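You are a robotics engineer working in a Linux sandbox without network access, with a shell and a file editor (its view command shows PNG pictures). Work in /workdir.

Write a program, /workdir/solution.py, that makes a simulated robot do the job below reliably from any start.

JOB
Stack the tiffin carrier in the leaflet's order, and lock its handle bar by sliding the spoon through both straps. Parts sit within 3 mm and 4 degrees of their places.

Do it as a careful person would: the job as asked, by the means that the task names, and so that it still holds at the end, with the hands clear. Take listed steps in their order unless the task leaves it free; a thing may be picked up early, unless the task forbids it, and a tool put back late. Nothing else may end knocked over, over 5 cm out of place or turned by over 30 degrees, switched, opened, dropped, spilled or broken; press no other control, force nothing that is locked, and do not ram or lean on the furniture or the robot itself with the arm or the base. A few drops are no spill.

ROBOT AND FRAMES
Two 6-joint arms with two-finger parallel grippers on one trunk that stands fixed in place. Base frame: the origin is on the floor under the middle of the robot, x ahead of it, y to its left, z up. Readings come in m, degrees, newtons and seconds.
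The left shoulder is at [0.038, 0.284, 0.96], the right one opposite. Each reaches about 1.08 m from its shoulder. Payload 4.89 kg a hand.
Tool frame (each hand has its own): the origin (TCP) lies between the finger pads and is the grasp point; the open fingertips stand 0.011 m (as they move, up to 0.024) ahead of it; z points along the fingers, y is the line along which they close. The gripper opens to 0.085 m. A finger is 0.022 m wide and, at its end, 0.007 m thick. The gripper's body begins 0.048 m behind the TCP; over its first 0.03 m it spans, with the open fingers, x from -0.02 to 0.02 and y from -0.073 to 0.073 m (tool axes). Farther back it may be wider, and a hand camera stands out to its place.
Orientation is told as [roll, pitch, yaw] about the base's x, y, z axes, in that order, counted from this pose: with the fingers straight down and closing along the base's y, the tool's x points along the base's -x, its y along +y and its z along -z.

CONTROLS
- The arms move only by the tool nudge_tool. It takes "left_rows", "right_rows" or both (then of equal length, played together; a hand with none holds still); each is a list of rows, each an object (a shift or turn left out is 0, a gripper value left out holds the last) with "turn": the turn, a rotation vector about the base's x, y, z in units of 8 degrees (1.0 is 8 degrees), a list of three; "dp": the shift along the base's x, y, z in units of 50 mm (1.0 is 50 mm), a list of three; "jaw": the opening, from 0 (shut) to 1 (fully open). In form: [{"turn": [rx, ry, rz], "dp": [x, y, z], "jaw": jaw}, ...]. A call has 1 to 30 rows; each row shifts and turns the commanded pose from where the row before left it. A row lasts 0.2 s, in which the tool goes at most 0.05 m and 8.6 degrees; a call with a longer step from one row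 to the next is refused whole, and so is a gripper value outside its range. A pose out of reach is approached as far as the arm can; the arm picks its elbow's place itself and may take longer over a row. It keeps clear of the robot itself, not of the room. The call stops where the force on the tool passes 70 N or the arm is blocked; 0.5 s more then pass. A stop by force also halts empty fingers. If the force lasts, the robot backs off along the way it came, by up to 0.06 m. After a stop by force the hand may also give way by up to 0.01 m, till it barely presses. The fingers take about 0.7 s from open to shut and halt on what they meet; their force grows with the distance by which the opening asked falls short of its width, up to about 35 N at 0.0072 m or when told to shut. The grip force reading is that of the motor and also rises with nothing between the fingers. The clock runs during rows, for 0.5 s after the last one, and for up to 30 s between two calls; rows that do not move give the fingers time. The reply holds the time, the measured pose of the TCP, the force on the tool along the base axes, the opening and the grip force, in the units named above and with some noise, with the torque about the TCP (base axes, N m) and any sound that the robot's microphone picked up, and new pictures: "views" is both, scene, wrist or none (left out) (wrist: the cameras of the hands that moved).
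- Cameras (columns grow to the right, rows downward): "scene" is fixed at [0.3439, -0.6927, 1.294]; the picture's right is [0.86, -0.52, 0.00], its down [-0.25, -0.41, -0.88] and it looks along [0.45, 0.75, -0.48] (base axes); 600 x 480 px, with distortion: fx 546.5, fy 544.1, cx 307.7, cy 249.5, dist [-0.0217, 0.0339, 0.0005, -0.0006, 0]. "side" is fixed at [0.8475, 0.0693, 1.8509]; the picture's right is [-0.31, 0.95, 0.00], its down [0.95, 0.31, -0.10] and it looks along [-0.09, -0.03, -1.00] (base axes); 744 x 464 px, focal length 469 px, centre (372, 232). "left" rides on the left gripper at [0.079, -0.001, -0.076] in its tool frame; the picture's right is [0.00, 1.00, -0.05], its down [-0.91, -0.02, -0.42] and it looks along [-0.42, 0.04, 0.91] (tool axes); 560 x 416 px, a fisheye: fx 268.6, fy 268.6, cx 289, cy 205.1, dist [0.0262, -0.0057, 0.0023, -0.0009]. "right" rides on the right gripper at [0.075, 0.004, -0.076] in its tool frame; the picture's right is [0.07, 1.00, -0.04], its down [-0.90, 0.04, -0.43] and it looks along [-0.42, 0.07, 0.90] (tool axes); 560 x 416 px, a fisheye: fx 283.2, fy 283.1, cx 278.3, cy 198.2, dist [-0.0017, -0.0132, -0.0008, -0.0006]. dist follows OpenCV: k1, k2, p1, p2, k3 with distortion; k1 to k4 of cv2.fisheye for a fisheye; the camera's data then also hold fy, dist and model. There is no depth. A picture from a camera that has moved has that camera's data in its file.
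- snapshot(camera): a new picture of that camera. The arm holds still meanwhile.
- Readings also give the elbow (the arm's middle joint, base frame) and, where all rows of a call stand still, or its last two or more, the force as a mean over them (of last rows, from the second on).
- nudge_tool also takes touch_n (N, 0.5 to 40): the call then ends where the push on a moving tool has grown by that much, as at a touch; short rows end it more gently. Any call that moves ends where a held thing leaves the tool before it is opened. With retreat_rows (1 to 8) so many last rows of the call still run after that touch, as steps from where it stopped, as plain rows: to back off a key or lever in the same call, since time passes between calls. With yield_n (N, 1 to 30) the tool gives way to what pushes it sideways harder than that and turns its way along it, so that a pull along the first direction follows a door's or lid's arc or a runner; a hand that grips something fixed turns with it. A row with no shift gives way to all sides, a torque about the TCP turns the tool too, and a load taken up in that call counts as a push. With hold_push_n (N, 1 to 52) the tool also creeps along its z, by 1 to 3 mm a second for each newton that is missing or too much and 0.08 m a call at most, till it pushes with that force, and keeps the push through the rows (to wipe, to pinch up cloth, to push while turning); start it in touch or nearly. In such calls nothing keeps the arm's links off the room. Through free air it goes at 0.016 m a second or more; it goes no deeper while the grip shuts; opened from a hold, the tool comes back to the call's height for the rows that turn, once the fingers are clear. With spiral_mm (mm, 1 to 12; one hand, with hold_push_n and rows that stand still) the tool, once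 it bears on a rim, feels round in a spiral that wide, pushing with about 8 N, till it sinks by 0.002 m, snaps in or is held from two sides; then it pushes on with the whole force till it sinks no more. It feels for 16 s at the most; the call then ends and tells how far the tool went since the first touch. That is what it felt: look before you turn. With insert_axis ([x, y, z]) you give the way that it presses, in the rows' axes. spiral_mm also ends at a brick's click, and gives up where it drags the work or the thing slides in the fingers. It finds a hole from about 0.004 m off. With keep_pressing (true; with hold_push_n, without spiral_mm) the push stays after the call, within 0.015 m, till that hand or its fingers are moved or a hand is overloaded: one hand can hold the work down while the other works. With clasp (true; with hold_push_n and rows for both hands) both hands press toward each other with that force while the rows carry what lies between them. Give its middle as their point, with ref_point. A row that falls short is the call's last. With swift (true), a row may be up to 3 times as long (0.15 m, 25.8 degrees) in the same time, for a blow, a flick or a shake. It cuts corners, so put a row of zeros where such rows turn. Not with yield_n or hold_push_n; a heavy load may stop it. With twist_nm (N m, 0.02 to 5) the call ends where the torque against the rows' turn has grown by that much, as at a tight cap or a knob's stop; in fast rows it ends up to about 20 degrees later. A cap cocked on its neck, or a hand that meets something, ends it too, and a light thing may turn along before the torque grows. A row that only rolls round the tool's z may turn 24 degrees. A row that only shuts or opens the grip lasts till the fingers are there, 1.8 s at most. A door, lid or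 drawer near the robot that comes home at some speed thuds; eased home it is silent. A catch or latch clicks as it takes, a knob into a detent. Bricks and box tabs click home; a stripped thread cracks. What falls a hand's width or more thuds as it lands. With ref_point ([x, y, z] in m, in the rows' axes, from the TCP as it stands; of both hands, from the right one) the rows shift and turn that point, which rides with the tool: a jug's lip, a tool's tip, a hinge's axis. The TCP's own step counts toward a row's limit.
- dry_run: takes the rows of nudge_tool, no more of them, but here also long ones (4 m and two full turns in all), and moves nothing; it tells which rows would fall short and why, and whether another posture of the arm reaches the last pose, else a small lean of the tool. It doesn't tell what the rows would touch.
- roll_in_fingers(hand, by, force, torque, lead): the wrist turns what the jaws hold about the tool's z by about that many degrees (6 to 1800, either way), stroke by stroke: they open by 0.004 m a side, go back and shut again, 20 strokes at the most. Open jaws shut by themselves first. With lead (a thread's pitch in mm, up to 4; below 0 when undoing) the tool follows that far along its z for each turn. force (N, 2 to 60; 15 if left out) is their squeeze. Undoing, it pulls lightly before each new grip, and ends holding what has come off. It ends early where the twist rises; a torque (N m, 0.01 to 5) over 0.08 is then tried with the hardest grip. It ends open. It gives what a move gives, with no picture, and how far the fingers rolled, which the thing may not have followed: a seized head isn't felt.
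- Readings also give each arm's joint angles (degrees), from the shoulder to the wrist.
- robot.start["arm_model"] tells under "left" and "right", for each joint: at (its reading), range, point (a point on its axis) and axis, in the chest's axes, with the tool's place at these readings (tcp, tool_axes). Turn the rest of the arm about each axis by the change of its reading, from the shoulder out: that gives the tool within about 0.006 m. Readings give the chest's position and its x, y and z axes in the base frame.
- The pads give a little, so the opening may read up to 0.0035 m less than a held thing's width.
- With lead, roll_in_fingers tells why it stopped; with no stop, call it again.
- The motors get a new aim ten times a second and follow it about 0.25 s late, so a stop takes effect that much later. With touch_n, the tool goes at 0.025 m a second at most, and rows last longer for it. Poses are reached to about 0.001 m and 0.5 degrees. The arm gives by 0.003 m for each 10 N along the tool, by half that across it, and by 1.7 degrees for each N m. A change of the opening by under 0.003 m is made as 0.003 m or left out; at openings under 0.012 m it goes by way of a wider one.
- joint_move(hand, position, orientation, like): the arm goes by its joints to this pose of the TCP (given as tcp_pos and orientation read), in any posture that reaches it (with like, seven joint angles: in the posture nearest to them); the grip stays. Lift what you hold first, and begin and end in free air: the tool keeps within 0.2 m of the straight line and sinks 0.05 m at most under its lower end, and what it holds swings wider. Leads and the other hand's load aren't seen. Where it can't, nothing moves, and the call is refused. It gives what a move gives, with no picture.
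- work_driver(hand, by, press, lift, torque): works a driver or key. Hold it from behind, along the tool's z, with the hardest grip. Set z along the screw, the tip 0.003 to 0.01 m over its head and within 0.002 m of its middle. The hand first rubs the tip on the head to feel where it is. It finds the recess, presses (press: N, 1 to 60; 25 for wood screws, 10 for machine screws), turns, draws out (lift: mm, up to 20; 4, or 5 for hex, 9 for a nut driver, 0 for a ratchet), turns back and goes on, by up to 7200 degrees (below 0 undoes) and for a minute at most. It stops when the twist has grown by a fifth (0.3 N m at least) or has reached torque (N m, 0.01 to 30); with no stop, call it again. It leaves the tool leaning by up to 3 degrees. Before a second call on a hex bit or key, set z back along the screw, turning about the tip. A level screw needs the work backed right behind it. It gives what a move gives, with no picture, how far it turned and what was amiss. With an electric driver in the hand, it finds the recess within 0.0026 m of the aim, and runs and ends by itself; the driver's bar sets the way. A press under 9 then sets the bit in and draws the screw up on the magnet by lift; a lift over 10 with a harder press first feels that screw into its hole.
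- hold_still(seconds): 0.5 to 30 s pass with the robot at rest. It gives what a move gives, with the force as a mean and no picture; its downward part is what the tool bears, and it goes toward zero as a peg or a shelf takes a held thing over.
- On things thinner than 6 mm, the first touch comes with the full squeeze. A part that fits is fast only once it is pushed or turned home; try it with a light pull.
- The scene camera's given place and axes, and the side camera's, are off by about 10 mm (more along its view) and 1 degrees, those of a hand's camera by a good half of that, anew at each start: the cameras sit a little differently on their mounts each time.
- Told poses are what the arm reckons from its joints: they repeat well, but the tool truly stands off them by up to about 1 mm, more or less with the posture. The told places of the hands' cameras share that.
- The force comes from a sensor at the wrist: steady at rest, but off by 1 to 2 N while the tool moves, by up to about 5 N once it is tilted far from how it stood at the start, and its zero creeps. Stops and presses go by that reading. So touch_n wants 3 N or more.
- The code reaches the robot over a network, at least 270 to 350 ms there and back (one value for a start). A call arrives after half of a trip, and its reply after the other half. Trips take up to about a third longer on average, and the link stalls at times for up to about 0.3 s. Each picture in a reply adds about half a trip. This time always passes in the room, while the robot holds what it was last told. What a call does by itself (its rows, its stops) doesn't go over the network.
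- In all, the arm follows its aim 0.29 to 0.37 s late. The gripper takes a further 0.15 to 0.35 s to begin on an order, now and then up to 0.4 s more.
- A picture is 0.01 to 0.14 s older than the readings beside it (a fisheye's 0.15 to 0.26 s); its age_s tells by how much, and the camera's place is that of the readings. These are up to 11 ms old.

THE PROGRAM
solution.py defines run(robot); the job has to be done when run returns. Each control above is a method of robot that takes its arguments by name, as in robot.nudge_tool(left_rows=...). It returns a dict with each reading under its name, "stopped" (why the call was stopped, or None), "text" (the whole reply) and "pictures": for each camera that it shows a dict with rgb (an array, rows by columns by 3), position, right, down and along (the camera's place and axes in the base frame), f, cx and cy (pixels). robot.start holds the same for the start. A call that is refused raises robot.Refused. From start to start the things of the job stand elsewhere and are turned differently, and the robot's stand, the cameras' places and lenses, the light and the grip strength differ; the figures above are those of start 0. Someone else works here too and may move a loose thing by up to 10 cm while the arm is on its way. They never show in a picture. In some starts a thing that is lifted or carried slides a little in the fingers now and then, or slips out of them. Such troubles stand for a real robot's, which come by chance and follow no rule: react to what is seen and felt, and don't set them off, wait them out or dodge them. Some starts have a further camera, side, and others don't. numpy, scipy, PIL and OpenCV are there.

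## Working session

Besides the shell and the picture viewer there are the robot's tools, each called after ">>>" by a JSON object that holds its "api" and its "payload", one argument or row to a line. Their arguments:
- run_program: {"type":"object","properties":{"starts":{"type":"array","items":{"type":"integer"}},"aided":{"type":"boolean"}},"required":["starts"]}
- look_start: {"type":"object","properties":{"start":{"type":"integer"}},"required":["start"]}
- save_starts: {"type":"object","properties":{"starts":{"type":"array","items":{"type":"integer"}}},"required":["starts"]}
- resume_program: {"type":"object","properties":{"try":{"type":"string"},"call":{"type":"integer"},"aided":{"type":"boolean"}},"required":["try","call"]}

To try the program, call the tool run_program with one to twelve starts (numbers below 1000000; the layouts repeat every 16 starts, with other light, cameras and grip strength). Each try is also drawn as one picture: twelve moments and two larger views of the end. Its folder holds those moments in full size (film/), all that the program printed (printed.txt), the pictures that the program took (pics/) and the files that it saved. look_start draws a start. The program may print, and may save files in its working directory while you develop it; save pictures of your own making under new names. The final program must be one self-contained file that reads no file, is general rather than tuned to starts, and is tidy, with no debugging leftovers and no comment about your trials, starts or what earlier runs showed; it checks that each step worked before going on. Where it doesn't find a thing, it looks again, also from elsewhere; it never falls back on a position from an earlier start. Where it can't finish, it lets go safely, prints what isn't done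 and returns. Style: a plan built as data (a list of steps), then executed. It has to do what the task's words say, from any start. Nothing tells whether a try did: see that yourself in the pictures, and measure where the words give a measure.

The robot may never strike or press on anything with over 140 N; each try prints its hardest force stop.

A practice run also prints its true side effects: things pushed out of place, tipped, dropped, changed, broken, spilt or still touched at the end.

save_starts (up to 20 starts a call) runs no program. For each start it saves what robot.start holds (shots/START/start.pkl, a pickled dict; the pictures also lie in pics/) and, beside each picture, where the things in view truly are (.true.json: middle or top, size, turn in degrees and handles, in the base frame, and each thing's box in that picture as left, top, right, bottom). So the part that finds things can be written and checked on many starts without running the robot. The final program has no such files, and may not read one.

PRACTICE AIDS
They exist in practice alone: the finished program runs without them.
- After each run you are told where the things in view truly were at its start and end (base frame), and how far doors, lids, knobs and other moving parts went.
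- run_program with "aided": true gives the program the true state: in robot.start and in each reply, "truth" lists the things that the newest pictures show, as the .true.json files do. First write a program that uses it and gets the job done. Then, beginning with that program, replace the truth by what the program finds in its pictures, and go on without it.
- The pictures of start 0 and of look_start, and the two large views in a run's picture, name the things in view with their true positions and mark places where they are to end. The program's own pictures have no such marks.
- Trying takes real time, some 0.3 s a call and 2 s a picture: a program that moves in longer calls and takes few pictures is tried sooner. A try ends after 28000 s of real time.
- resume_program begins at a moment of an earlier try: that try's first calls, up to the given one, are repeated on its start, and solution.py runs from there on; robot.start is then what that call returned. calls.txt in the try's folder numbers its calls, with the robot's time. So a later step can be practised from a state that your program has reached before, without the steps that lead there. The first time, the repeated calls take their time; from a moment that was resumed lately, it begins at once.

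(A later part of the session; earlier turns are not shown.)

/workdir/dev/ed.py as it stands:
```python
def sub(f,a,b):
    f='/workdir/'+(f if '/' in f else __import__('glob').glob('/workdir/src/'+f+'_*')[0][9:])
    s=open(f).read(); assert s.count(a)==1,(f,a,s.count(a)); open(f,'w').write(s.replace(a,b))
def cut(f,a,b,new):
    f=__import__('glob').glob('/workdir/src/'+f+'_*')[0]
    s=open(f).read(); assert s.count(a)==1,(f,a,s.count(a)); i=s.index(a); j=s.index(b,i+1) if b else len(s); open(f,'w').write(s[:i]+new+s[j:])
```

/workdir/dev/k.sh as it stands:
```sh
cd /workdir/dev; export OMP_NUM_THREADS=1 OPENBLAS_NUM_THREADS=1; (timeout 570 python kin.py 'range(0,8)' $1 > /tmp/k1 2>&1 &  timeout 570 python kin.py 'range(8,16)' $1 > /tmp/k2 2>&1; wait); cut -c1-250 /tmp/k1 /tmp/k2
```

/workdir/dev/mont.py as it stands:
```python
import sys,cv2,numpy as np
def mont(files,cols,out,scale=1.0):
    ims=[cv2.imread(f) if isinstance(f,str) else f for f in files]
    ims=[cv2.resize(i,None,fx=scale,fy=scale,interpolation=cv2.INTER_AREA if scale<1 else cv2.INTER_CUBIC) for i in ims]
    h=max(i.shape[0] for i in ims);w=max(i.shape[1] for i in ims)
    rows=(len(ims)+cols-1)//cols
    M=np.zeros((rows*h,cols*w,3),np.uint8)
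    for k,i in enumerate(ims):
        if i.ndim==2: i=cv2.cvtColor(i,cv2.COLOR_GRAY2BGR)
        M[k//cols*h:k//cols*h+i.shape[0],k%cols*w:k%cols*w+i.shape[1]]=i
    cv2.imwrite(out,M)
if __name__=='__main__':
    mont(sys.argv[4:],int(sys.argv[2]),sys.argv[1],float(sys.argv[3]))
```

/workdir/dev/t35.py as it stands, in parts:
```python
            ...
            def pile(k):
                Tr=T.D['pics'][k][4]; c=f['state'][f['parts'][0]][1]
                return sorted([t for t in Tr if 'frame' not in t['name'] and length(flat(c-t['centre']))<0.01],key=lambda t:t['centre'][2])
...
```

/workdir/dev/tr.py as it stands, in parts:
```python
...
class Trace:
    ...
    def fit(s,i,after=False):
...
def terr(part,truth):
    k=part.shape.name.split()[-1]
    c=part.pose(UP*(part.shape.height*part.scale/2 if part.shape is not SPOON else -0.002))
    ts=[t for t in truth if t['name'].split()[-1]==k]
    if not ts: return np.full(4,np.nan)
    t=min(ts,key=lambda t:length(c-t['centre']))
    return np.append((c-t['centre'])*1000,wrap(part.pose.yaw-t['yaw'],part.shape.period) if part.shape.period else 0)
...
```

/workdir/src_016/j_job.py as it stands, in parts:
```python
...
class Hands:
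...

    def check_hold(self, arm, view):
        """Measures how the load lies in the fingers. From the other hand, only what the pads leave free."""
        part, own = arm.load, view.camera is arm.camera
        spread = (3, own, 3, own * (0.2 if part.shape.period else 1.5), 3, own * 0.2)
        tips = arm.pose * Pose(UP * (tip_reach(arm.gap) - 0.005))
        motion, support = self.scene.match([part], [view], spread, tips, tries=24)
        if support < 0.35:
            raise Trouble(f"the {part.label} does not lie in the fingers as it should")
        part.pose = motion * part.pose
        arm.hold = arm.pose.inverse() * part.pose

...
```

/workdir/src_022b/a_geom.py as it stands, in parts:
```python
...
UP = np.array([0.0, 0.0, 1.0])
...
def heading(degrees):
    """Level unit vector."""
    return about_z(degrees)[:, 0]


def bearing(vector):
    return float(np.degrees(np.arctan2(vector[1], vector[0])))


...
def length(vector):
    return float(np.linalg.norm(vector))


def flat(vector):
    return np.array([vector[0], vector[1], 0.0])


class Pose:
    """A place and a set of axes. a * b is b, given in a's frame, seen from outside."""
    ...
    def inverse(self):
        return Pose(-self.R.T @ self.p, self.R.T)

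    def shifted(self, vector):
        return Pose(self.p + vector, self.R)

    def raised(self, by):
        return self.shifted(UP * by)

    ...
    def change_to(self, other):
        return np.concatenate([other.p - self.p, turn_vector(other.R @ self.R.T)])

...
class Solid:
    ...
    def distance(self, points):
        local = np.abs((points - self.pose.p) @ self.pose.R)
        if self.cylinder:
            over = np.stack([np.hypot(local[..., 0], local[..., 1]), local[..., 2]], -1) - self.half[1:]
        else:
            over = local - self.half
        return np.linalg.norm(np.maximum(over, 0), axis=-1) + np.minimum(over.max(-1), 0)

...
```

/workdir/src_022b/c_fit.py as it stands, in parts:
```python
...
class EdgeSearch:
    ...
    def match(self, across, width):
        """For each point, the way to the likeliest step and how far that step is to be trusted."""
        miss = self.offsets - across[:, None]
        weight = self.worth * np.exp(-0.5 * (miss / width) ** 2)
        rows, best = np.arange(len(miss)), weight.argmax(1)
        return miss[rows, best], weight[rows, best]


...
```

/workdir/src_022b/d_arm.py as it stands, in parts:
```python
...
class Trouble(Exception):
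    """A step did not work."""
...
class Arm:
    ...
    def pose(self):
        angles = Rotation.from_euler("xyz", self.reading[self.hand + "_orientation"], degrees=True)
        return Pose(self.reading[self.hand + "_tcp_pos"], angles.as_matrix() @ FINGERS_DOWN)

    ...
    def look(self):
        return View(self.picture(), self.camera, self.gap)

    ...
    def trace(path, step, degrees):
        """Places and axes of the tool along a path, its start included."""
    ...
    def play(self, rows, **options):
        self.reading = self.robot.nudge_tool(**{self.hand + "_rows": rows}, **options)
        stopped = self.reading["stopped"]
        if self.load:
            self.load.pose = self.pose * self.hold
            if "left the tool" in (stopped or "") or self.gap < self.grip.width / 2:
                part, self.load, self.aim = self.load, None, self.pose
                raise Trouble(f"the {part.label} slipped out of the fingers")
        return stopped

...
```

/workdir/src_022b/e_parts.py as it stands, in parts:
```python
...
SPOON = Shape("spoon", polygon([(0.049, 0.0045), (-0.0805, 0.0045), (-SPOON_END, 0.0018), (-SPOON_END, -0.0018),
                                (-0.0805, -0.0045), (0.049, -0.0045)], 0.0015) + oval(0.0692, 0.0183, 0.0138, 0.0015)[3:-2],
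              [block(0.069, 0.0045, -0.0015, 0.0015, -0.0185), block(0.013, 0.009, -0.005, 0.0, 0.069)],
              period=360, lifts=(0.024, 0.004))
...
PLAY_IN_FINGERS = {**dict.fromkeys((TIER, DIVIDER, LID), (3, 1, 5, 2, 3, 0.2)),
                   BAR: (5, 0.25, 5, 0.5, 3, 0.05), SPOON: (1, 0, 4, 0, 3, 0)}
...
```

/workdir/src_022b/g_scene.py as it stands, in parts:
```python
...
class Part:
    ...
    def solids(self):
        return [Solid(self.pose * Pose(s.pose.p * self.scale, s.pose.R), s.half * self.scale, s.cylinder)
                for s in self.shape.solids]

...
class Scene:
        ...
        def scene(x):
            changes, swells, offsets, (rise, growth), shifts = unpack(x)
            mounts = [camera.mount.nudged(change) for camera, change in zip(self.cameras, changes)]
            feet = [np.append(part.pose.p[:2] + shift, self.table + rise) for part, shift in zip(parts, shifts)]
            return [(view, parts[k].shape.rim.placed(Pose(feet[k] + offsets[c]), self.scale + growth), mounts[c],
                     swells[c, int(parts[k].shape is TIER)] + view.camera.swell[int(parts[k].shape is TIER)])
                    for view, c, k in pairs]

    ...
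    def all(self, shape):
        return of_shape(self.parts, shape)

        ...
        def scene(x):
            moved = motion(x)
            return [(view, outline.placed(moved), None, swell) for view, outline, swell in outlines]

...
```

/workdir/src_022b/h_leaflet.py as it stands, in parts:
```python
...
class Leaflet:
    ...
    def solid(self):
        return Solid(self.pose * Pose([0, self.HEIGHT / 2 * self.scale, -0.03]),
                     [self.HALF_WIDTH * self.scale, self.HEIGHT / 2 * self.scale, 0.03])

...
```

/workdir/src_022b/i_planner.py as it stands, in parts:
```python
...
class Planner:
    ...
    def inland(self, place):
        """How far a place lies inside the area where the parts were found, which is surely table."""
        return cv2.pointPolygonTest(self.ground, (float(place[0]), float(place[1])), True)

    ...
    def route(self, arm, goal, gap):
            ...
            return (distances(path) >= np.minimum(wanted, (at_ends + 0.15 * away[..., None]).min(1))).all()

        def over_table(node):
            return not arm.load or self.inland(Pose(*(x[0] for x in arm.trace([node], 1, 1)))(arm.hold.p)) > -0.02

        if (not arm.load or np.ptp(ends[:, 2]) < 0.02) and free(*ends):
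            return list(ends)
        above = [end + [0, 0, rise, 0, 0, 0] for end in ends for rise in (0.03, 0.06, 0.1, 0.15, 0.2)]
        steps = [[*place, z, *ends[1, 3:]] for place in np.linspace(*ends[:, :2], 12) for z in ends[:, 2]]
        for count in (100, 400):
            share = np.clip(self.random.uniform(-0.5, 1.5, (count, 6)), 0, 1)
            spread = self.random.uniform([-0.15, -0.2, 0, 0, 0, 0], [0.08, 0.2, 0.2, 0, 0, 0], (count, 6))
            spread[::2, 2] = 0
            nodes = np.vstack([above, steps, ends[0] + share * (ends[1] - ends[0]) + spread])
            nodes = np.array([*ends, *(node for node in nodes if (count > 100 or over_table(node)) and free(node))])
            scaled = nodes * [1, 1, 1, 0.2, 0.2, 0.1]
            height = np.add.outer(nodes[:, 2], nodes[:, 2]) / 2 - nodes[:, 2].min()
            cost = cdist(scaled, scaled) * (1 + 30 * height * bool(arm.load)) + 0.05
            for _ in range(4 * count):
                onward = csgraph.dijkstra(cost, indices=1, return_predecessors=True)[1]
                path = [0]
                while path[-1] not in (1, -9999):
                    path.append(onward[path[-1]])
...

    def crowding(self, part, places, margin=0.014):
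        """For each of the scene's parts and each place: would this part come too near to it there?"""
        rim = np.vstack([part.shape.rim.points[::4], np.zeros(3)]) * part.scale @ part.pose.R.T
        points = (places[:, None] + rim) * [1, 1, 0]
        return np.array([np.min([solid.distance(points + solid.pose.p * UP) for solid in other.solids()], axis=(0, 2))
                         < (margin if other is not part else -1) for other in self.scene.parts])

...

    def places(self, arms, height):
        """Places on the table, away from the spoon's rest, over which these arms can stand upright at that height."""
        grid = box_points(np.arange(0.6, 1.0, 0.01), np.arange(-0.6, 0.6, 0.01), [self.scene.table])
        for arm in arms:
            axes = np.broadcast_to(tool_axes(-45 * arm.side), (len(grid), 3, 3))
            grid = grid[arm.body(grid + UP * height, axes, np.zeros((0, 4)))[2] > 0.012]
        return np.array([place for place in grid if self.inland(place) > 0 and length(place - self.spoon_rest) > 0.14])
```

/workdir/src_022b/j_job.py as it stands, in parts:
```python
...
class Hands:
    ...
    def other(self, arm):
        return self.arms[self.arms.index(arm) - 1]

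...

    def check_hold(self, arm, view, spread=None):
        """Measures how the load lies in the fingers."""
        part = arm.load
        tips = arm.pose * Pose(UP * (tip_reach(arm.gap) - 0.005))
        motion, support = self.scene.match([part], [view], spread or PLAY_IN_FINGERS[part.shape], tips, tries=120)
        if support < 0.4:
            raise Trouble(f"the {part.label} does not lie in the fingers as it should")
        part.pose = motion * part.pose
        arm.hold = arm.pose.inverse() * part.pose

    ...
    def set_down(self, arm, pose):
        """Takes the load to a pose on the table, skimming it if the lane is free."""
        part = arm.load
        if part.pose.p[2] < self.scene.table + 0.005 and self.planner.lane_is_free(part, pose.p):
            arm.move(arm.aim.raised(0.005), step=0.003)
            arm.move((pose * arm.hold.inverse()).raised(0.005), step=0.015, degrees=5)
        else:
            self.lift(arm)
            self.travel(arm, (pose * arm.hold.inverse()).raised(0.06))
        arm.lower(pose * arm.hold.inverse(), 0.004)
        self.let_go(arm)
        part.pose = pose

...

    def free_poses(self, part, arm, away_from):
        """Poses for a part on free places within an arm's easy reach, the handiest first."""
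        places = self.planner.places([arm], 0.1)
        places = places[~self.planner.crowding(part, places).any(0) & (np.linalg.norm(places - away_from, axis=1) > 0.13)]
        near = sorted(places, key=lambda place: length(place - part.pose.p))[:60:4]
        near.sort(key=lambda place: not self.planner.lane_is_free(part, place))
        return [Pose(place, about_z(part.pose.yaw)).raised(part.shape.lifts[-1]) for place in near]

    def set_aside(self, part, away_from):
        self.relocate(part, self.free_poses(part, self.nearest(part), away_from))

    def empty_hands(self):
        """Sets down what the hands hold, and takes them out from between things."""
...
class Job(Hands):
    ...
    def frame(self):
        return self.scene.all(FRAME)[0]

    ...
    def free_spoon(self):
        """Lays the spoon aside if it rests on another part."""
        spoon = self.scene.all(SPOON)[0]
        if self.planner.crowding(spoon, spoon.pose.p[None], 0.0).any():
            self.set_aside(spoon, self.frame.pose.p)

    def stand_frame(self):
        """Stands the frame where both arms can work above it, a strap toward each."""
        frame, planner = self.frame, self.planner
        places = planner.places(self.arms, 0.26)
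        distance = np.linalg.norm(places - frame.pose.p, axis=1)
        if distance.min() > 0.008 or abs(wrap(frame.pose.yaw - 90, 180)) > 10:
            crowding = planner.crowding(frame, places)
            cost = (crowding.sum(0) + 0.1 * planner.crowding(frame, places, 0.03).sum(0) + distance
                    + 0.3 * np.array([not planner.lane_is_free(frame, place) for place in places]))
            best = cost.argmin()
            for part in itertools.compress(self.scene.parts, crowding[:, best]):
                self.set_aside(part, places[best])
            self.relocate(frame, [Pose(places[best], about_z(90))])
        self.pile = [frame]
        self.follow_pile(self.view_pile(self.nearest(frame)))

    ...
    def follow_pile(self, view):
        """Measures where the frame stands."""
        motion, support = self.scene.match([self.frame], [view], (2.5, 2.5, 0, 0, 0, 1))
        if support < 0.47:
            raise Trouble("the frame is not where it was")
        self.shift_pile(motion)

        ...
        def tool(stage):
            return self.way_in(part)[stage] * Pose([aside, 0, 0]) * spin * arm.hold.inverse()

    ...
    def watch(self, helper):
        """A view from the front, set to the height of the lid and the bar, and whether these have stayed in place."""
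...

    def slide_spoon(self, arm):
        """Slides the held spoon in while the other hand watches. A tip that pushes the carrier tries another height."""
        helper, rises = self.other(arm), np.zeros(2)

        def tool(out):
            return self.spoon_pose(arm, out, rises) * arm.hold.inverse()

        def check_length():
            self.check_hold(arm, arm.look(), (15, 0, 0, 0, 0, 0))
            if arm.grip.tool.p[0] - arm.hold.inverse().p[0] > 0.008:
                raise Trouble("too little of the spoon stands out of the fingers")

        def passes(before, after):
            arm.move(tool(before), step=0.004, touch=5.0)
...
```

View /workdir/dev/m1.png

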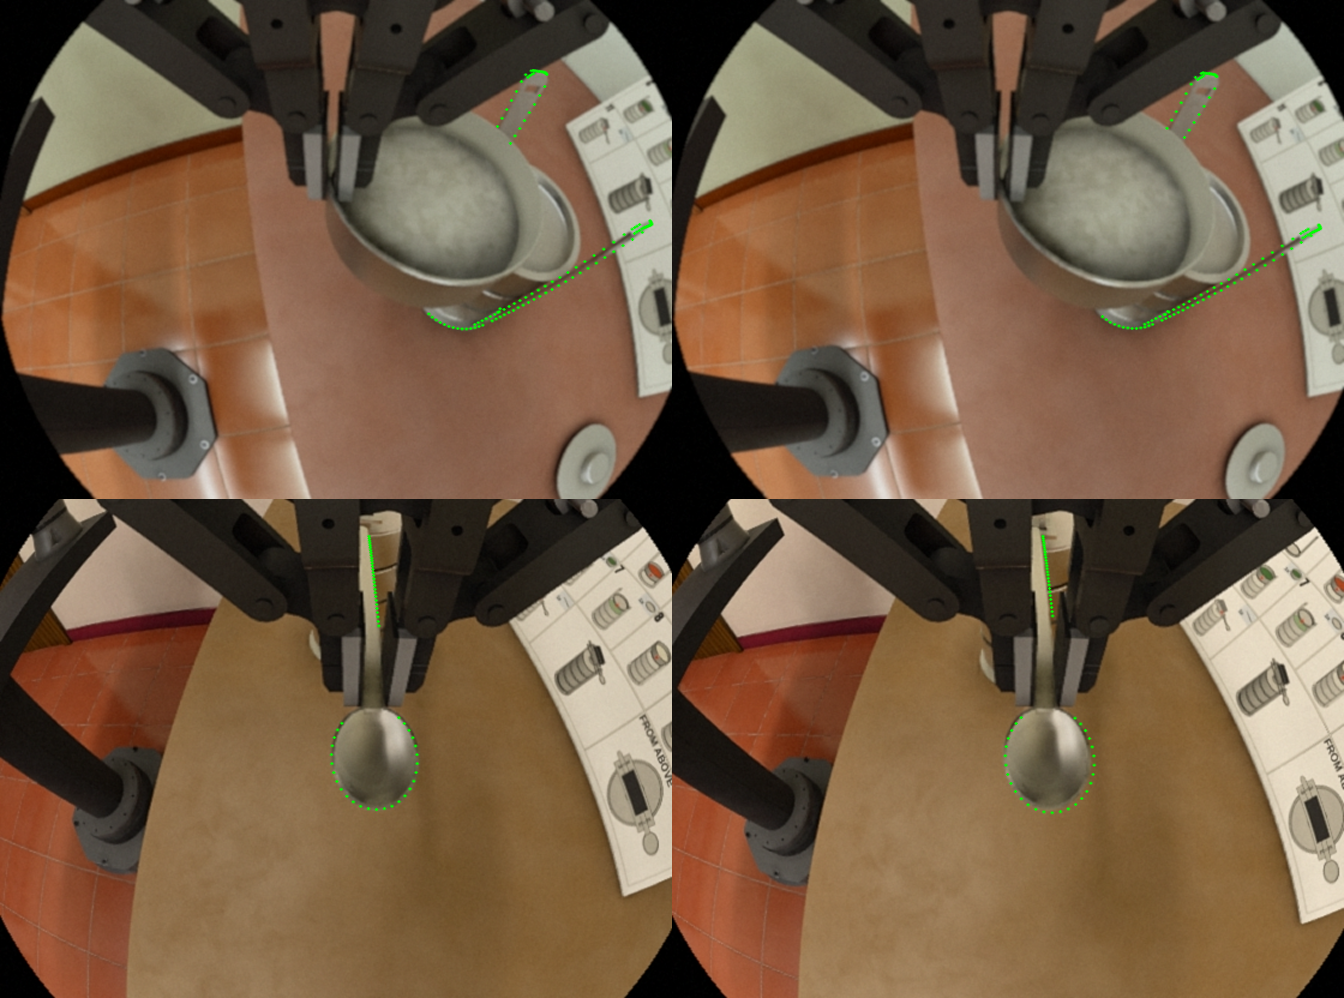

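```bash
cd /workdir/dev && cat > t37.py <<'E'
from tr import *
import collections
rng=np.random.default_rng(1)
R=collections.defaultdict(list); N=collections.defaultdict(list)
for f in sorted(glob.glob('/workdir/runs/02[123]*/trace.pkl')):
    run=f.split('/')[-2]; T=Trace(run); sc=T.S
    for i,f in enumerate(T.fits):
        if f['who']!='follow_pile': continue
        who=T.D['pics'][f['views'][0]][0]
        key=who if who!='insert' else 'insert '+f['state'][T.fits[i-1]['parts'][0]][0]
        P,V,f=T.fit(i,True); e=terr(P[0],V[0].truth)
        if abs(e[:3]).max()<5: R[key].append(f['support'])
        else: print(run,i,key,f['support'],e.round(1)); continue
        if rng.random()<0.35:
            d=heading(rng.uniform(0,360))*rng.uniform(0.02,0.09); c=P[0].pose.p.copy()
            for p in sc.parts:
                if length(flat(p.pose.p-c))<0.01 and p.pose.p[2]<c[2]+0.195: p.pose=p.pose.shifted(d)
            m,s=sc.match(P,V,f['spread']); N[key].append(s)
for k in R: print(k,len(R[k]),np.percentile(R[k],[0,1,5,25,50]).round(2),'null',len(N[k]),np.percentile(N[k],[50,75,90,97,100]).round(2))
E
time python t37.py
```

```text
021_start147 4 insert tier 0.18884528251625607 [27.2 73.5 -0.2 -0.7]
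021_start147 5 look_from 0.1036942083792799 [25.6 74.  -0.2 -0.7]
022_start223 50 look_from 0.7434513435425008 [nan nan nan nan]
022_start223 51 look_from 0.7485835077471932 [nan nan nan nan]
022_start223 53 look_from 0.7572806305143455 [nan nan nan nan]
022_start223 54 look_from 0.7501680451866163 [nan nan nan nan]
022_start223 56 look_from 0.7482381522848159 [nan nan nan nan]
022_start223 57 look_from 0.7545319843063939 [nan nan nan nan]
022_start223 59 look_from 0.7578999892282529 [nan nan nan nan]
022_start223 60 look_from 0.7549706239391443 [nan nan nan nan]
look_from 548 [0.56 0.59 0.64 0.71 0.75] null 180 [0.14 0.21 0.26 0.34 0.4 ]
insert tier 146 [0.47 0.47 0.6  0.7  0.76] null 60 [0.19 0.28 0.32 0.41 0.59]
insert divider plate 108 [0.6  0.66 0.69 0.75 0.79] null 39 [0.22 0.3  0.42 0.46 0.46]
insert lid 36 [0.69 0.69 0.7  0.76 0.78] null 15 [0.17 0.3  0.35 0.38 0.4 ]
insert handle bar 35 [0.66 0.68 0.72 0.74 0.78] null 15 [0.13 0.21 0.25 0.34 0.39]
real	0m17.930s
user	0m16.041s
sys	0m0.521s
```

```bash
cd /workdir/dev && cat > e1.py <<'E'
from ed import *
cut('i','    def crowding(','    def places(','''    def crowding(self, part, places, axes, margin=0.014):
        """For each of the scene's parts and each place: would this part, with these axes, come too near to it there?"""
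        rim = np.vstack([part.shape.rim.points[::4], np.zeros(3)]) * part.scale @ np.swapaxes(axes, -1, -2)
        points = (np.array(places)[:, None] + rim) * [1, 1, 0]
        return np.array([np.min([solid.distance(points + solid.pose.p * UP) for solid in other.solids()], axis=(0, 2))
                         < (margin if other is not part else -1) for other in self.scene.parts])

    def lane_is_free(self, part, goal):
        change = np.outer(np.linspace(0, 1, 16)[1:], part.pose.change_to(goal))
        axes = Rotation.from_rotvec(change[:, 3:]).as_matrix() @ part.pose.R
        return not self.crowding(part, part.pose.p + change[:, :3], axes, 0.005).any()

''')
sub('j','self.planner.lane_is_free(part, pose.p):','self.planner.lane_is_free(part, pose):')
cut('j','    def free_poses(','    def set_aside(','''    def free_poses(self, part, arm, away_from):
        """Poses for a part on free places within an arm's easy reach. The spoon is handiest with its bowl to that arm."""
        places = self.planner.places([arm], 0.1)
        places = places[np.linalg.norm(places - away_from, axis=1) > 0.13]
        handy = bearing(arm.base - part.pose.p) + np.array([0, 40, -40]) if part.shape is SPOON else []
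        for axes in map(about_z, [*handy, part.pose.yaw]):
            free = places[~self.planner.crowding(part, places, axes).any(0)]
            near = sorted(free, key=lambda place: length(place - part.pose.p))[:60:4]
            poses = [Pose(place, axes).raised(part.shape.lifts[-1]) for place in near]
            yield from sorted(poses, key=lambda pose: not self.planner.lane_is_free(part, pose))

''')
sub('j','''        spoon = self.scene.all(SPOON)[0]
        if self.planner.crowding(spoon, spoon.pose.p[None], 0.0).any():''','''        spoon = self.spoon
        if self.planner.crowding(spoon, [spoon.pose.p], spoon.pose.R, 0.0).any():''')
sub('j','''            crowding = planner.crowding(frame, places)
            cost = (crowding.sum(0) + 0.1 * planner.crowding(frame, places, 0.03).sum(0) + distance
                    + 0.3 * np.array([not planner.lane_is_free(frame, place) for place in places]))
''','''            crowding, tight = (planner.crowding(frame, places, frame.pose.R, margin) for margin in (0.014, 0.03))
            barred = np.array([not planner.lane_is_free(frame, Pose(place, frame.pose.R)) for place in places])
            cost = crowding.sum(0) + 0.1 * tight.sum(0) + 0.3 * barred + distance
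''')
sub('j','''    def check_hold(self, arm, view, spread=None):''','''    def check_hold(self, arm, view):''')
sub('j','spread or PLAY_IN_FINGERS[part.shape]','PLAY_IN_FINGERS[part.shape]')
sub('j','''        def check_length():
            self.check_hold(arm, arm.look(), (15, 0, 0, 0, 0, 0))
            if arm.grip.tool.p[0] - arm.hold.inverse().p[0] > 0.008:
                raise Trouble("too little of the spoon stands out of the fingers")

''','')
sub('j','''            check_length()
            self.watch(helper)''','''            self.check_length(arm)
            self.watch(helper)''')
sub('j','''            check_length()
            self.check_hold''','''            self.check_length(arm)
            self.check_hold''')
sub('j','''    def slide_spoon(self, arm):''','''    def check_length(self, arm):
        """Measures how far the held spoon has slid lengthwise."""
        spoon = arm.load
        motion, support = self.scene.match([spoon], [arm.look()], (15, 0.5, 2, 0, 0, 0), spoon.pose, tries=120)
        if support < 0.4:
            raise Trouble("the spoon does not lie in the fingers as it should")
        spoon.pose *= Pose([motion.p @ spoon.pose.R[:, 0], 0, 0])
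        arm.hold = arm.pose.inverse() * spoon.pose
        if arm.grip.tool.p[0] - arm.hold.inverse().p[0] > 0.008:
            raise Trouble("too little of the spoon stands out of the fingers")

    def slide_spoon(self, arm):''')
sub('j','''        """Measures where the frame stands."""
        motion, support = self.scene.match([self.frame], [view], (2.5, 2.5, 0, 0, 0, 1))
        if support < 0.47:''','''        """Measures where the frame stands. Little of it shows behind both the pile and a load."""
        motion, support = self.scene.match([self.frame], [view], (2.5, 2.5, 0, 0, 0, 1))
        if support < (0.35 if self.pile[1:] and any(arm.load for arm in self.arms) else 0.47):''')
E
python e1.py; cat > t38.py <<'E'
from tr import *
for f in sorted(glob.glob('/workdir/runs/023*/trace.pkl')):
    run=f.split('/')[-2]; T=Trace(run); sc=T.S; out=[]
    for i,f in enumerate(T.fits):
        if f['who']!='check_hold' or f['spread'][0]!=15: continue
        P,V,f=T.fit(i); p=P[0]; ax=p.pose.R[:,0]
        e0=terr(Part(p.shape,Pose(*f['motion'])*p.pose,p.scale),V[0].truth)[:3]@ax
        m,s=sc.match(P,V,(15,0.5,2,0,0,0),p.pose,tries=120)
        e=terr(Part(p.shape,p.pose*Pose([m.p@ax,0,0]),p.scale),V[0].truth)[:3]@ax
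        out.append('%.2f/%+.1f>%.2f/%+.1f'%(f['support'],e0,s,e))
    print(run,*out)
E
python t38.py; cat kin.py
```

```text
023_start224 0.64/-1.4>0.74/+0.1 0.57/-0.1>0.74/+0.2 0.64/-0.3>0.71/-0.0 0.56/+0.5>0.70/-0.1
023_start225 0.67/-0.2>0.75/-0.4 0.62/+0.5>0.74/+0.2 0.62/-0.5>0.75/-0.9 0.65/+0.2>0.70/-0.2 0.65/+0.0>0.70/-1.7 0.50/-0.1>0.69/-0.6
023_start226 0.76/+0.0>0.82/-0.2 0.73/+0.4>0.83/+0.2 0.77/-0.1>0.83/-0.4 0.67/+0.4>0.74/+0.2
023_start227 0.69/-1.4>0.74/-1.9 0.64/-0.7>0.74/-1.2 0.59/-0.6>0.74/-2.0 0.46/-1.0>0.62/-1.3
023_start228 0.80/-0.1>0.83/+0.5 0.84/+0.2>0.85/+0.7 0.80/+0.1>0.82/+0.5 0.67/+0.4>0.77/+0.2
023_start229 0.64/-1.4>0.70/-1.1 0.56/-0.8>0.73/-0.7 0.53/-2.1>0.73/-0.9 0.54/-1.2>0.74/-1.4
023_start230 0.70/-1.0>0.78/-1.3 0.65/-0.6>0.75/-0.9 0.70/-0.8>0.77/-1.1 0.60/-0.3>0.72/-0.5
023_start231 0.65/-1.2>0.78/-1.2 0.66/-0.9>0.77/-0.9 0.69/-1.0>0.78/-0.9 0.68/-1.4>0.68/-1.8
023_start232 0.67/-2.5>0.72/-2.7 0.52/-0.7>0.77/-1.6 0.49/-0.9>0.75/-2.0 0.58/-0.5>0.66/-1.0
023_start235 0.65/-1.1>0.72/-1.7 0.71/-1.1>0.71/-1.0 0.70/-1.1>0.71/-1.3 0.63/-0.3>0.69/-0.9
023_start237
023_start239 0.76/-0.8>0.78/-0.9 0.57/+0.3>0.78/-0.1 0.27/+1.1>0.79/-0.9 0.64/-1.4>0.75/-1.5 0.51/+0.7>0.80/+0.1 0.42/+0.6>0.81/-0.3 0.49/+0.3>0.59/+0.4
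"kinematic dry test of the planner: perception replaced by truth"
from load import *
import time,os
VERB=os.environ.get('V')
class Bot:
    class Refused(Exception): pass
    def __init__(s,start):
        s.start=start; s.r=dict(start); s.t=0; s.calls=0
        s.P={h:Pose(start[h+'_tcp_pos'],Rotation.from_euler('xyz',start[h+'_orientation'],degrees=True).as_matrix()@FINGERS_DOWN) for h in HANDS}
    def snapshot(s,camera): return s.start
    def nudge_tool(s,**k):
        h='left' if 'left_rows' in k else 'right'; s.r=dict(s.r,stopped=None); a=s.job.arms[HANDS.index(h)]; s.t+=0.85; s.calls+=1
        for r in k[h+'_rows']:
            s.t+=0.2
            s.P[h]=s.P[h].nudged(np.r_[np.array(r.get('dp',[0,0,0]))*.05,np.radians(r.get('turn',[0,0,0]))*8])
            if 'jaw' in r: s.r[h+'_finger_gap']=max(r['jaw']*.085,s.w)
            sp=a.body(s.P[h].p[None],s.P[h].R[None],np.zeros((0,4)))[2][0]
            if sp<-0.003: s.ev.append('REACH%.3f'%sp)
        s.r[h+'_tcp_pos']=s.P[h].p; s.r[h+'_orientation']=Rotation.from_matrix(s.P[h].R@FINGERS_DOWN).as_euler('xyz',degrees=True)
        return s.r
KIND={'tier':TIER,'plate':DIVIDER,'lid':LID,'frame':FRAME,'bar':BAR,'spoon':SPOON}
def trial(n,jitter=None):
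    d=pickle.load(open(sorted(glob.glob(f'/workdir/runs/*_start{n}/data.pkl'))[0],'rb')); T=d['truth']
    b=Bot(d['start']); b.w=0; b.ev=[]; J=b.job=Job(b); S=J.scene
    fr=[t for t in T if 'frame' in t['name']][0]; S.table=fr['foot_top_z'][0]; S.scale=fr['size'][2]/.1953
    for t in T:
        k=t['name'].split()[-1]
        if k in KIND: S.parts.append(Part(KIND[k],Pose([*t['centre'][:2],S.table+(0.0235 if k=='spoon' else 0)],about_z(t['yaw'] if KIND[k].period else 0)),S.scale)); S.parts[-1].label=t['name']
        if k=='leaflet':
            L=Leaflet.__new__(Leaflet); L.scale=t['size'][0]/.421; L.pose=Pose([*t['centre'][:2],S.table],about_z(t['yaw']))*Pose([0,-t['size'][1]/2,0],turn([np.radians(60.4),0,0]))
    J.tiers=sorted(S.all(TIER),key=lambda p:'tlgc'.index(p.label[0]))
    J.planner=Planner(J.arms,S,L)
    if jitter is not None:
        g=np.random.default_rng(jitter*100+n); g.shuffle(J.tiers)
        for p in S.parts*2:
            old=p.pose; p.pose=Pose(old.p+flat(g.normal(size=3))*0.025,about_z(g.uniform(0,360) if p.shape.period else 0))
            if J.planner.crowding(p,p.pose.p[None],0.008).any() or not 0.63<p.pose.p[0]<(0.93 if p.shape is FRAME else 0.97): p.pose=old
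        J.planner=Planner(J.arms,S,L)
    S.match=lambda *a,**k:(Pose(),1.0)
    class FV: tool=Pose(); camera=None
    outs=iter([0.033,0.033,0.015]); ms=J.measure_spoon
    J.measure_spoon=lambda:(ms(),next(outs))[1]
    for a in J.arms: a.look=lambda:FV(); a.lower=(lambda a:lambda g,*x,**k:0.0*a.move(g))(a)
    route=J.planner.route
    def rt(arm,goal,gap):
        r=route(arm,goal,gap)
        if arm.load and VERB: print(arm.load.label,[np.round(np.r_[x[:3]*100,np.degrees(x[5])]).astype(int).tolist() for x in r[:1]+r[1::2]])
        return r
    J.planner.route=rt
    take=J.take
    def tk(part,arm,grip,spin):
        b.w=grip.width if not grip.tight else 0; b.ev.append('%s%s%s'%(part.shape.name[0],arm.hand[0].upper(),grip.lean or '')+('e' if part.shape is FRAME and grip.width>0.01 else '')); take(part,arm,grip,spin); b.w=0
    J.take=tk
    lift=J.lift
    def lf(arm): b.ev[-1]+='^'; lift(arm)
    J.lift=lf
    t0=time.time(); J.park(*J.arms)
    for name,f,*a in PLAN[1:]:
        try:
            f(J,*a)
        except Trouble as e: b.ev.append('FAIL %s: %s'%(name,e)); break
    print(n-32,J.frame.pose.p[:2],' '.join(b.ev),'| %d calls %.0f s cpu %.0f'%(b.calls,b.t,time.time()-t0),flush=True)
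    return J
if __name__=='__main__':
    for j in eval(sys.argv[2]) if len(sys.argv)>2 else [None]:
        for n in eval(sys.argv[1]): trial(n+32,j)
```

```bash
cd /workdir/dev && sed -i 's/crowding(p,p.pose.p\[None\],0.008)/crowding(p,[p.pose.p],p.pose.R,0.008)/' kin.py && python - <<'E'
from ed import *
sub('dev/kin.py',"""print(arm.load.label,[np.round(np.r_[x[:3]*100,np.degrees(x[5])]).astype(int).tolist() for x in r[:1]+r[1::2]])""",
"""print(arm.load.label[:6],*['(%d %d %d|%d)'%(*np.round((Pose(*(y[0] for y in arm.trace([x],1,1)))(arm.hold.p)-UP*S.table)*100),np.degrees(x[5])) for x in r[:1]+r[1::2]])""")
E
cat load.py | head -20; export OMP_NUM_THREADS=1; (V=1 python kin.py '[13,15,1]' > /tmp/a & V=1 python kin.py '[6,11,4]' > /tmp/b; wait); cat /tmp/a /tmp/b
```

```text
import pickle,glob,sys
sys.path.insert(0,'/workdir/dev')
from mont import mont
for f in sorted(glob.glob('/workdir/src/*.py')): exec(compile(open(f).read(),f,'exec'))
def start_cams(s):
    d=pickle.load(open(f'/workdir/shots/{s}/start.pkl','rb'))
    return {h:Camera(d['pictures'][h],Pose(d[h+'_tcp_pos'],Rotation.from_euler('xyz',d[h+'_orientation'],degrees=True).as_matrix()@FINGERS_DOWN)) for h in HANDS}
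def draw(view,curves,box=None,zoom=3,pad=12,flip=True):
    uvs=[view.project(np.asarray(c)) if np.asarray(c).shape[-1]==3 else np.asarray(c) for c in curves]
    if box is None:
        a=np.vstack(uvs); box=[max(0,int(a[:,0].min())-pad),max(0,int(a[:,1].min())-pad),min(560,int(a[:,0].max())+pad),min(416,int(a[:,1].max())+pad)]
    im=view.rgb[box[1]:box[3],box[0]:box[2],::-1].astype(np.uint8)
    if zoom>20: zoom=zoom/max(im.shape[:2])
    im=cv2.resize(im,None,fx=zoom,fy=zoom,interpolation=cv2.INTER_CUBIC)
    cols=[(0,255,0),(255,0,255),(255,255,0),(0,0,255),(0,255,255),(255,0,0)]
    for k,uv in enumerate(uvs):
        for q in uv: cv2.circle(im,(int(round(((q[0]-box[0]+.5)*zoom-.5)*8)),int(round(((q[1]-box[1]+.5)*zoom-.5)*8))),7,cols[k%6],-1,cv2.LINE_AA,3)
    return np.ascontiguousarray(im[::-1,::-1]) if flip else im
np.set_printoptions(precision=3,suppress=True,linewidth=170)
class Fake:
lockin (91 -34 6|-88) (94 -27 6|5) (91 -15 6|5)
tomato (75 40 6|0) (75 41 6|-56) (67 6 6|-90)
divide (92 17 6|-14) (86 10 21|-14) (75 6 21|-45)
lemon  (80 -9 6|60) (61 1 6|60) (67 6 6|90)
divide (88 -8 6|44) (81 0 21|44) (75 6 24|44) (75 6 21|44)
green  (72 24 6|-15) (73 29 12|-82) (67 6 10|-90)
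divide (94 44 6|0) (82 20 6|-59) (80 16 21|-59) (75 6 24|-59) (75 6 21|-59)
curd r (80 -22 6|14) (64 -1 6|14) (64 1 13|33) (67 6 13|75)
tiffin (92 -25 6|14) (83 -8 6|75) (81 -5 21|75) (75 6 24|75) (75 6 21|75)
handle (81 54 6|17) (72 23 6|-90) (71 19 21|-90) (67 6 21|-90)
lockin (91 -15 6|5) (75 -11 18|89)
13 [0.75 0.06] sR^ fLe tL^ dL^ tR^ dR16 dR^ tL^ dL^ tR^ lR^ hL^ sR^ | 201 calls 438 s cpu 16
tomato (67 -6 6|29) (67 -2 6|48) (72 0 6|89)
divide (89 10 6|-15) (89 10 9|-15) (85 10 23|-45) (80 0 22|-45)
lemon  (68 -38 6|15) (72 0 9|89) (72 0 6|89)
divide (84 24 6|-14) (83 11 24|-14) (80 0 22|-45)
green  (66 -20 6|29) (70 -1 10|85) (72 0 10|89)
divide (86 -26 6|15) (83 -12 22|59) (80 0 25|59) (80 0 22|59)
curd r (66 10 6|-30) (66 0 14|-58) (72 0 14|-75)
tiffin (87 -39 6|0) (79 -25 8|0) (82 -11 22|74) (80 0 25|74) (80 0 22|74)
handle (72 31 6|-21) (67 1 8|-90) (72 0 22|-90)
lockin (81 -55 6|7) (81 -55 9|7) (78 -35 7|56) (80 -18 19|89)
15 [0.8 0. ] fRe tR^ dL8 dL^ tR^ dL^ tR^ dR^ tL^ lR^ hL^ sR^ | 193 calls 416 s cpu 14
tomato (70 -7 6|45) (69 4 6|90)
divide (84 -5 6|105) (84 -10 15|44) (83 -3 21|44) (77 4 24|44) (77 4 21|44)
lemon  (66 31 6|-15) (69 18 7|-36) (69 4 6|-90)
divide (85 24 6|-14) (69 19 6|-25) (69 10 22|-23) (77 4 21|-45)
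green  (66 9 6|-30) (66 9 12|-30) (69 4 10|-90)
divide (89 36 6|0) (84 21 6|-60) (85 15 20|-60) (77 4 24|-60) (77 4 21|-60)
curd r (63 -21 6|29) (63 -6 6|75) (69 4 17|75) (69 4 14|75)
tiffin (84 -20 6|15) (81 -9 6|75) (80 -7 21|75) (77 4 24|75) (77 4 21|75)
handle (85 51 6|-9) (73 17 6|-90) (69 15 12|-90) (69 4 21|-90)
lockin (82 -32 6|-23) (79 -20 8|73) (77 -13 18|89)
1 [0.77 0.04] tR fL tR^ dR^ tL^ dL^ tL^ dL^ tR^ lR^ hL^ sR^ | 186 calls 405 s cpu 17
tiffin (92 12 6|-6) (69 -1 6|-90)
tomato (80 -3 6|74) (82 -13 6|74) (61 -13 6|90) (61 -1 6|90)
divide (88 -8 6|30) (74 -3 21|44) (69 -1 24|44) (69 -1 21|44)
lemon  (66 11 6|-75) (65 17 11|-90) (61 -1 6|-90)
divide (72 29 6|-15) (71 15 6|-45) (70 10 21|-45) (69 -1 24|-45) (69 -1 21|-45)
green  (82 -43 6|0) (56 -8 6|87) (60 -1 13|90) (60 -1 10|90)
divide (89 35 6|0) (76 12 6|-60) (74 9 21|-60) (69 -1 24|-60) (69 -1 21|-60)
curd r (65 47 6|0) (65 19 6|-75) (65 18 15|-66) (61 -1 14|-75)
tiffin (91 -20 6|14) (79 -10 6|75) (77 -8 21|75) (72 -5 22|59) (69 -1 21|75)
handle (88 46 6|-2) (67 34 12|-82) (61 -1 21|-90)
lockin (72 -25 6|31) (69 -18 18|89)
6 [ 0.69 -0.01] fLe^ tR^ dR8 dR^ tL^ dL^ tR^ dL^ tL^ lR^ hL^ sR^ | 192 calls 420 s cpu 23
tomato (76 -29 6|15) (72 0 6|90)
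divide (83 21 6|-14) (68 3 6|-14) (72 -1 21|-45) (80 0 21|-45)
lemon  (68 27 6|-14) (68 15 6|-54) (72 1 6|-83) (72 0 6|-90)
divide (91 -22 6|15) (88 -16 6|44) (85 -10 21|44) (80 0 24|44) (80 0 21|44)
green  (68 13 6|-30) (72 0 13|-90) (72 0 10|-90)
divide (97 26 6|-15) (89 14 6|-60) (85 13 23|-60) (80 0 21|-60)
curd r (69 -5 6|29) (69 -5 16|29) (72 0 14|75)
tiffin (90 -35 6|0) (85 -16 6|74) (84 -13 21|74) (80 0 24|74) (80 0 21|74)
handle (83 37 6|-76) (66 6 6|-84) (72 0 21|-90)
lockin (86 -44 6|-6) (84 -34 7|14) (86 -24 7|35) (80 -17 19|89)
11 [0.8 0. ] fRe tR^ dL^ tL^ dR^ tL^ dL8^ tR^ lR^ hL^ sR^ | 181 calls 407 s cpu 14
tiffin (83 4 6|-13) (72 11 6|0)
tomato (75 -18 6|29) (66 2 6|90) (64 11 6|90)
divide (88 21 6|-15) (85 18 6|-40) (77 11 21|-39) (72 11 21|-45)
lemon  (71 32 6|-30) (69 41 22|-38) (64 11 6|-90)
divide (82 35 6|0) (85 26 6|-22) (77 11 24|-19) (72 11 21|-45)
green  (75 22 6|-14) (69 26 6|-14) (59 15 7|-78) (62 11 11|-90) (64 11 10|-90)
divide (93 -11 6|15) (83 -1 6|59) (79 13 21|39) (72 11 24|59) (72 11 21|59)
curd r (72 0 6|-30) (61 -2 6|-30) (61 8 14|-58) (64 11 14|-75)
tiffin (90 -23 6|15) (84 1 6|46) (79 3 23|38) (72 11 21|75)
handle (69 44 6|0) (69 44 6|-90) (64 11 21|-90)
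lockin (81 -34 6|3) (77 -11 10|47) (72 -6 18|89)
4 [0.72 0.11] fL^ tR^ dL^ tL^ dL^ tL^ dR8^ tL^ lR^ hL^ sR^ | 179 calls 398 s cpu 16
```

```bash
cd /workdir/dev && cat > t39.py <<'E'
"slip-outs: where the part was, where it ended"
from tr import *
import re
for f in sorted(glob.glob('/workdir/runs/0*/trace.pkl')):
    run=f.split('/')[-2]; L=open(f.replace('trace.pkl','log.txt')).read().split('\n')
    ks=[i for i,l in enumerate(L) if 'left the tool' in l]
    if not ks: continue
    T=Trace(run)
    calls=open(f.replace('trace.pkl','calls.txt')).read().split('\n')
    for k in ks:
        t=float(L[k].split()[0]); kind=re.search(r'the ([a-z ]+) slipped',L[k+1]).group(1).split()[-1]
        fi=[int(re.search(r'fit(\d+)',l).group(1)) for l in L[:k] if ' fit' in l][-1]
        pv=T.fits[fi]['views'][0]; before=T.D['pics'][pv][4]; after=sum([T.D['pics'][j][4] or [] for j in range(pv+1,min(pv+13,len(T.D['pics'])))],[])
        allb=sum([T.D['pics'][j][4] or [] for j in range(pv+1)],[])
        new={(a['name'],tuple(np.round(a['centre'],2)),a['tilt']) for a in after if not any(b['name']==a['name'] and length(np.subtract(a['centre'],b['centre']))<0.004 for b in allb)}
        mv=[m for m in T.D.get('moves',[]) if m[2]<=t][-1:]
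        print(run,int(t),kind,re.search(r'row \d+',L[k]).group(0),'after',mv and mv[0][0],T.fits[fi]['who'],'->',[(n[:12],[float(x) for x in c],ti) for n,c,ti in new])
E
python t39.py; python - <<'E'
import json,glob
f=sorted(glob.glob('/workdir/shots/*/pics/*scene.true.json'))[:1]
print(f, [t['name'] for t in json.load(open(f[0]))] if f else glob.glob('/workdir/shots/0/*'))
E
```

```text
016_start49 587 spoon row 5 after take locate -> [('locking spoo', [0.8, -0.31, 0.77], 0)]
016_start50 343 tier row 8 after lower locate -> [('green beans ', [0.62, 0.11, 0.76], 0)]
021_start105 327 tier row 4 after lift check_hold -> []
021_start105 412 tier row 8 after lower locate -> [('green beans ', [0.66, 0.13, 0.76], 0)]
021_start107 483 lid row 6 after take locate -> [('tiffin carri', [0.9, -0.36, 0.75], 0)]
021_start109 605 bar row 7 after take locate -> [('handle bar', [0.81, 0.53, 0.76], 0)]
021_start143 280 tier row 5 after lift check_hold -> [('lemon rice t', [0.66, -0.33, 0.76], 0)]
021_start143 602 lid row 4 after lift check_hold -> [('tiffin carri', [0.86, -0.37, 0.75], 0)]
021_start143 807 spoon row 14 after lift locate -> [('locking spoo', [0.81, -0.25, 0.74], 1)]
021_start147 678 spoon row 6 after lift locate -> [('locking spoo', [0.81, -0.35, 0.75], 4), ('wooden spoon', [0.82, -0.34, 0.76], 0)]
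021_start164 236 tier row 6 after lower locate -> []
022_start212 445 tier row 7 after lower locate -> [('curd rice ti', [0.68, -0.08, 0.76], 0)]
022_start223 533 tier row 5 after lift check_hold -> []
023_start225 574 tier row 8 after lower locate -> [('curd rice ti', [0.65, -0.03, 0.77], 0)]
023_start226 351 tier row 8 after lower locate -> [('green beans ', [0.63, 0.13, 0.76], 0)]
023_start235 617 bar row 7 after take locate -> [('handle bar', [0.81, 0.36, 0.75], 0)]
023_start235 768 spoon row 23 after lift locate -> [('locking spoo', [0.82, -0.18, 0.74], 1)]Traceback (most recent call last):
  File "<stdin>", line 3, in <module>
TypeError: string indices must be integers, not 'str'
```

```bash
cd /workdir/dev && python - <<'E'
from ed import *
sub('i','''        steps = [[*place, z, *ends[1, 3:]] for place in np.linspace(*ends[:, :2], 12) for z in ends[:, 2]]
        for count in (100, 400):''','''        spots = [*np.linspace(*ends[:, :2], 12), *itertools.product(*ends[:, :2].T)]
        steps = [[*spot, z, *ends[1, 3:]] for spot in spots for z in ends[:, 2]]
        for count, may_leave_table in ((250, False), (400, True)):''')
sub('i','(count > 100 or over_table(node))','(may_leave_table or over_table(node))')
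sub('j','''            cost = crowding.sum(0) + 0.1 * tight.sum(0) + 0.3 * barred + distance
''','''            inland = np.array([min(planner.inland(place), 0.09) for place in places])
            cost = crowding.sum(0) + 0.1 * tight.sum(0) + 0.3 * barred + distance - 4 * inland
''')
E
sh k.sh
```

```text
0 [0.75 0.07] fL tL^ dL^ tR^ dL^ tR^ dL^ tL^ lR8^ hL^ sR^ | 178 calls 390 s cpu 21
1 [0.76 0.05] tL fL tR^ dR^ tL^ dL^ tL^ dL^ tR^ lR^ hL^ sR^ | 185 calls 396 s cpu 29
2 [0.74 0.09] fLe tR^ dL^ tL^ dR^ tL^ dL^ tR^ lR^ hL^ sR^ | 180 calls 396 s cpu 21
3 [0.717 0.094] tL^ dL^ tR^ dR^ tL^ dL^ tL^ lR8^ hL24^ sR^ | 168 calls 375 s cpu 24
4 [0.72 0.11] fL^ tR^ dL^ tL^ dL^ tL^ dR8^ tL^ lR^ hL^ sR^ | 179 calls 399 s cpu 24
5 [ 0.78 -0.04] fL8e tR^ dR^ tR^ dL^ tL^ dL^ tL^ lR^ hL^ sR^ | 178 calls 391 s cpu 19
6 [ 0.72 -0.1 ] fLe^ tR^ dR8 dR^ tL^ dL^ tR^ dL^ tL^ lR^ hL^ sR^ | 193 calls 423 s cpu 23
7 [ 0.724 -0.031] tL^ dL^ tL^ dR^ tR^ dL^ tR^ lR^ hL^ sR^ | 168 calls 383 s cpu 22
8 [0.75 0.07] tL fL tR^ dR^ tL^ dL^ tR^ dL^ tL^ lR16^ hL^ sR^ | 190 calls 420 s cpu 33
9 [0.79 0.01] fL tL^ dR^ tL^ dL^ tL^ dL^ tR^ lR^ hL^ sR^ | 176 calls 384 s cpu 25
10 [0.79 0.01] fL16 tR^ dR^ tL^ dL^ tL^ dL^ tR^ lR^ hL^ sR^ | 177 calls 389 s cpu 22
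11 [0.8 0. ] fRe tR^ dL^ tL^ dR^ tL^ dL8^ tR^ lR^ hL^ sR^ | 180 calls 404 s cpu 24
12 [ 0.74 -0.09] fR tL^ dR^ tR^ dL^ tR^ dL^ tL^ lR^ hL^ sR^ | 179 calls 395 s cpu 23
13 [0.78 0.03] sR^ fLe tL^ dL^ tR^ dR16 dR^ tL^ dL^ tR^ lR^ hL^ sR^ | 200 calls 435 s cpu 23
14 [0.76 0.05] fL tR^ dR8 dR^ tL^ dL^ tL^ dL^ tR^ lR^ hL^ sR^ | 188 calls 401 s cpu 26
15 [0.8 0. ] fRe tR^ dL8 dL^ tR^ dL^ tR^ dR^ tL^ lR^ hL^ sR^ | 192 calls 416 s cpu 19
```

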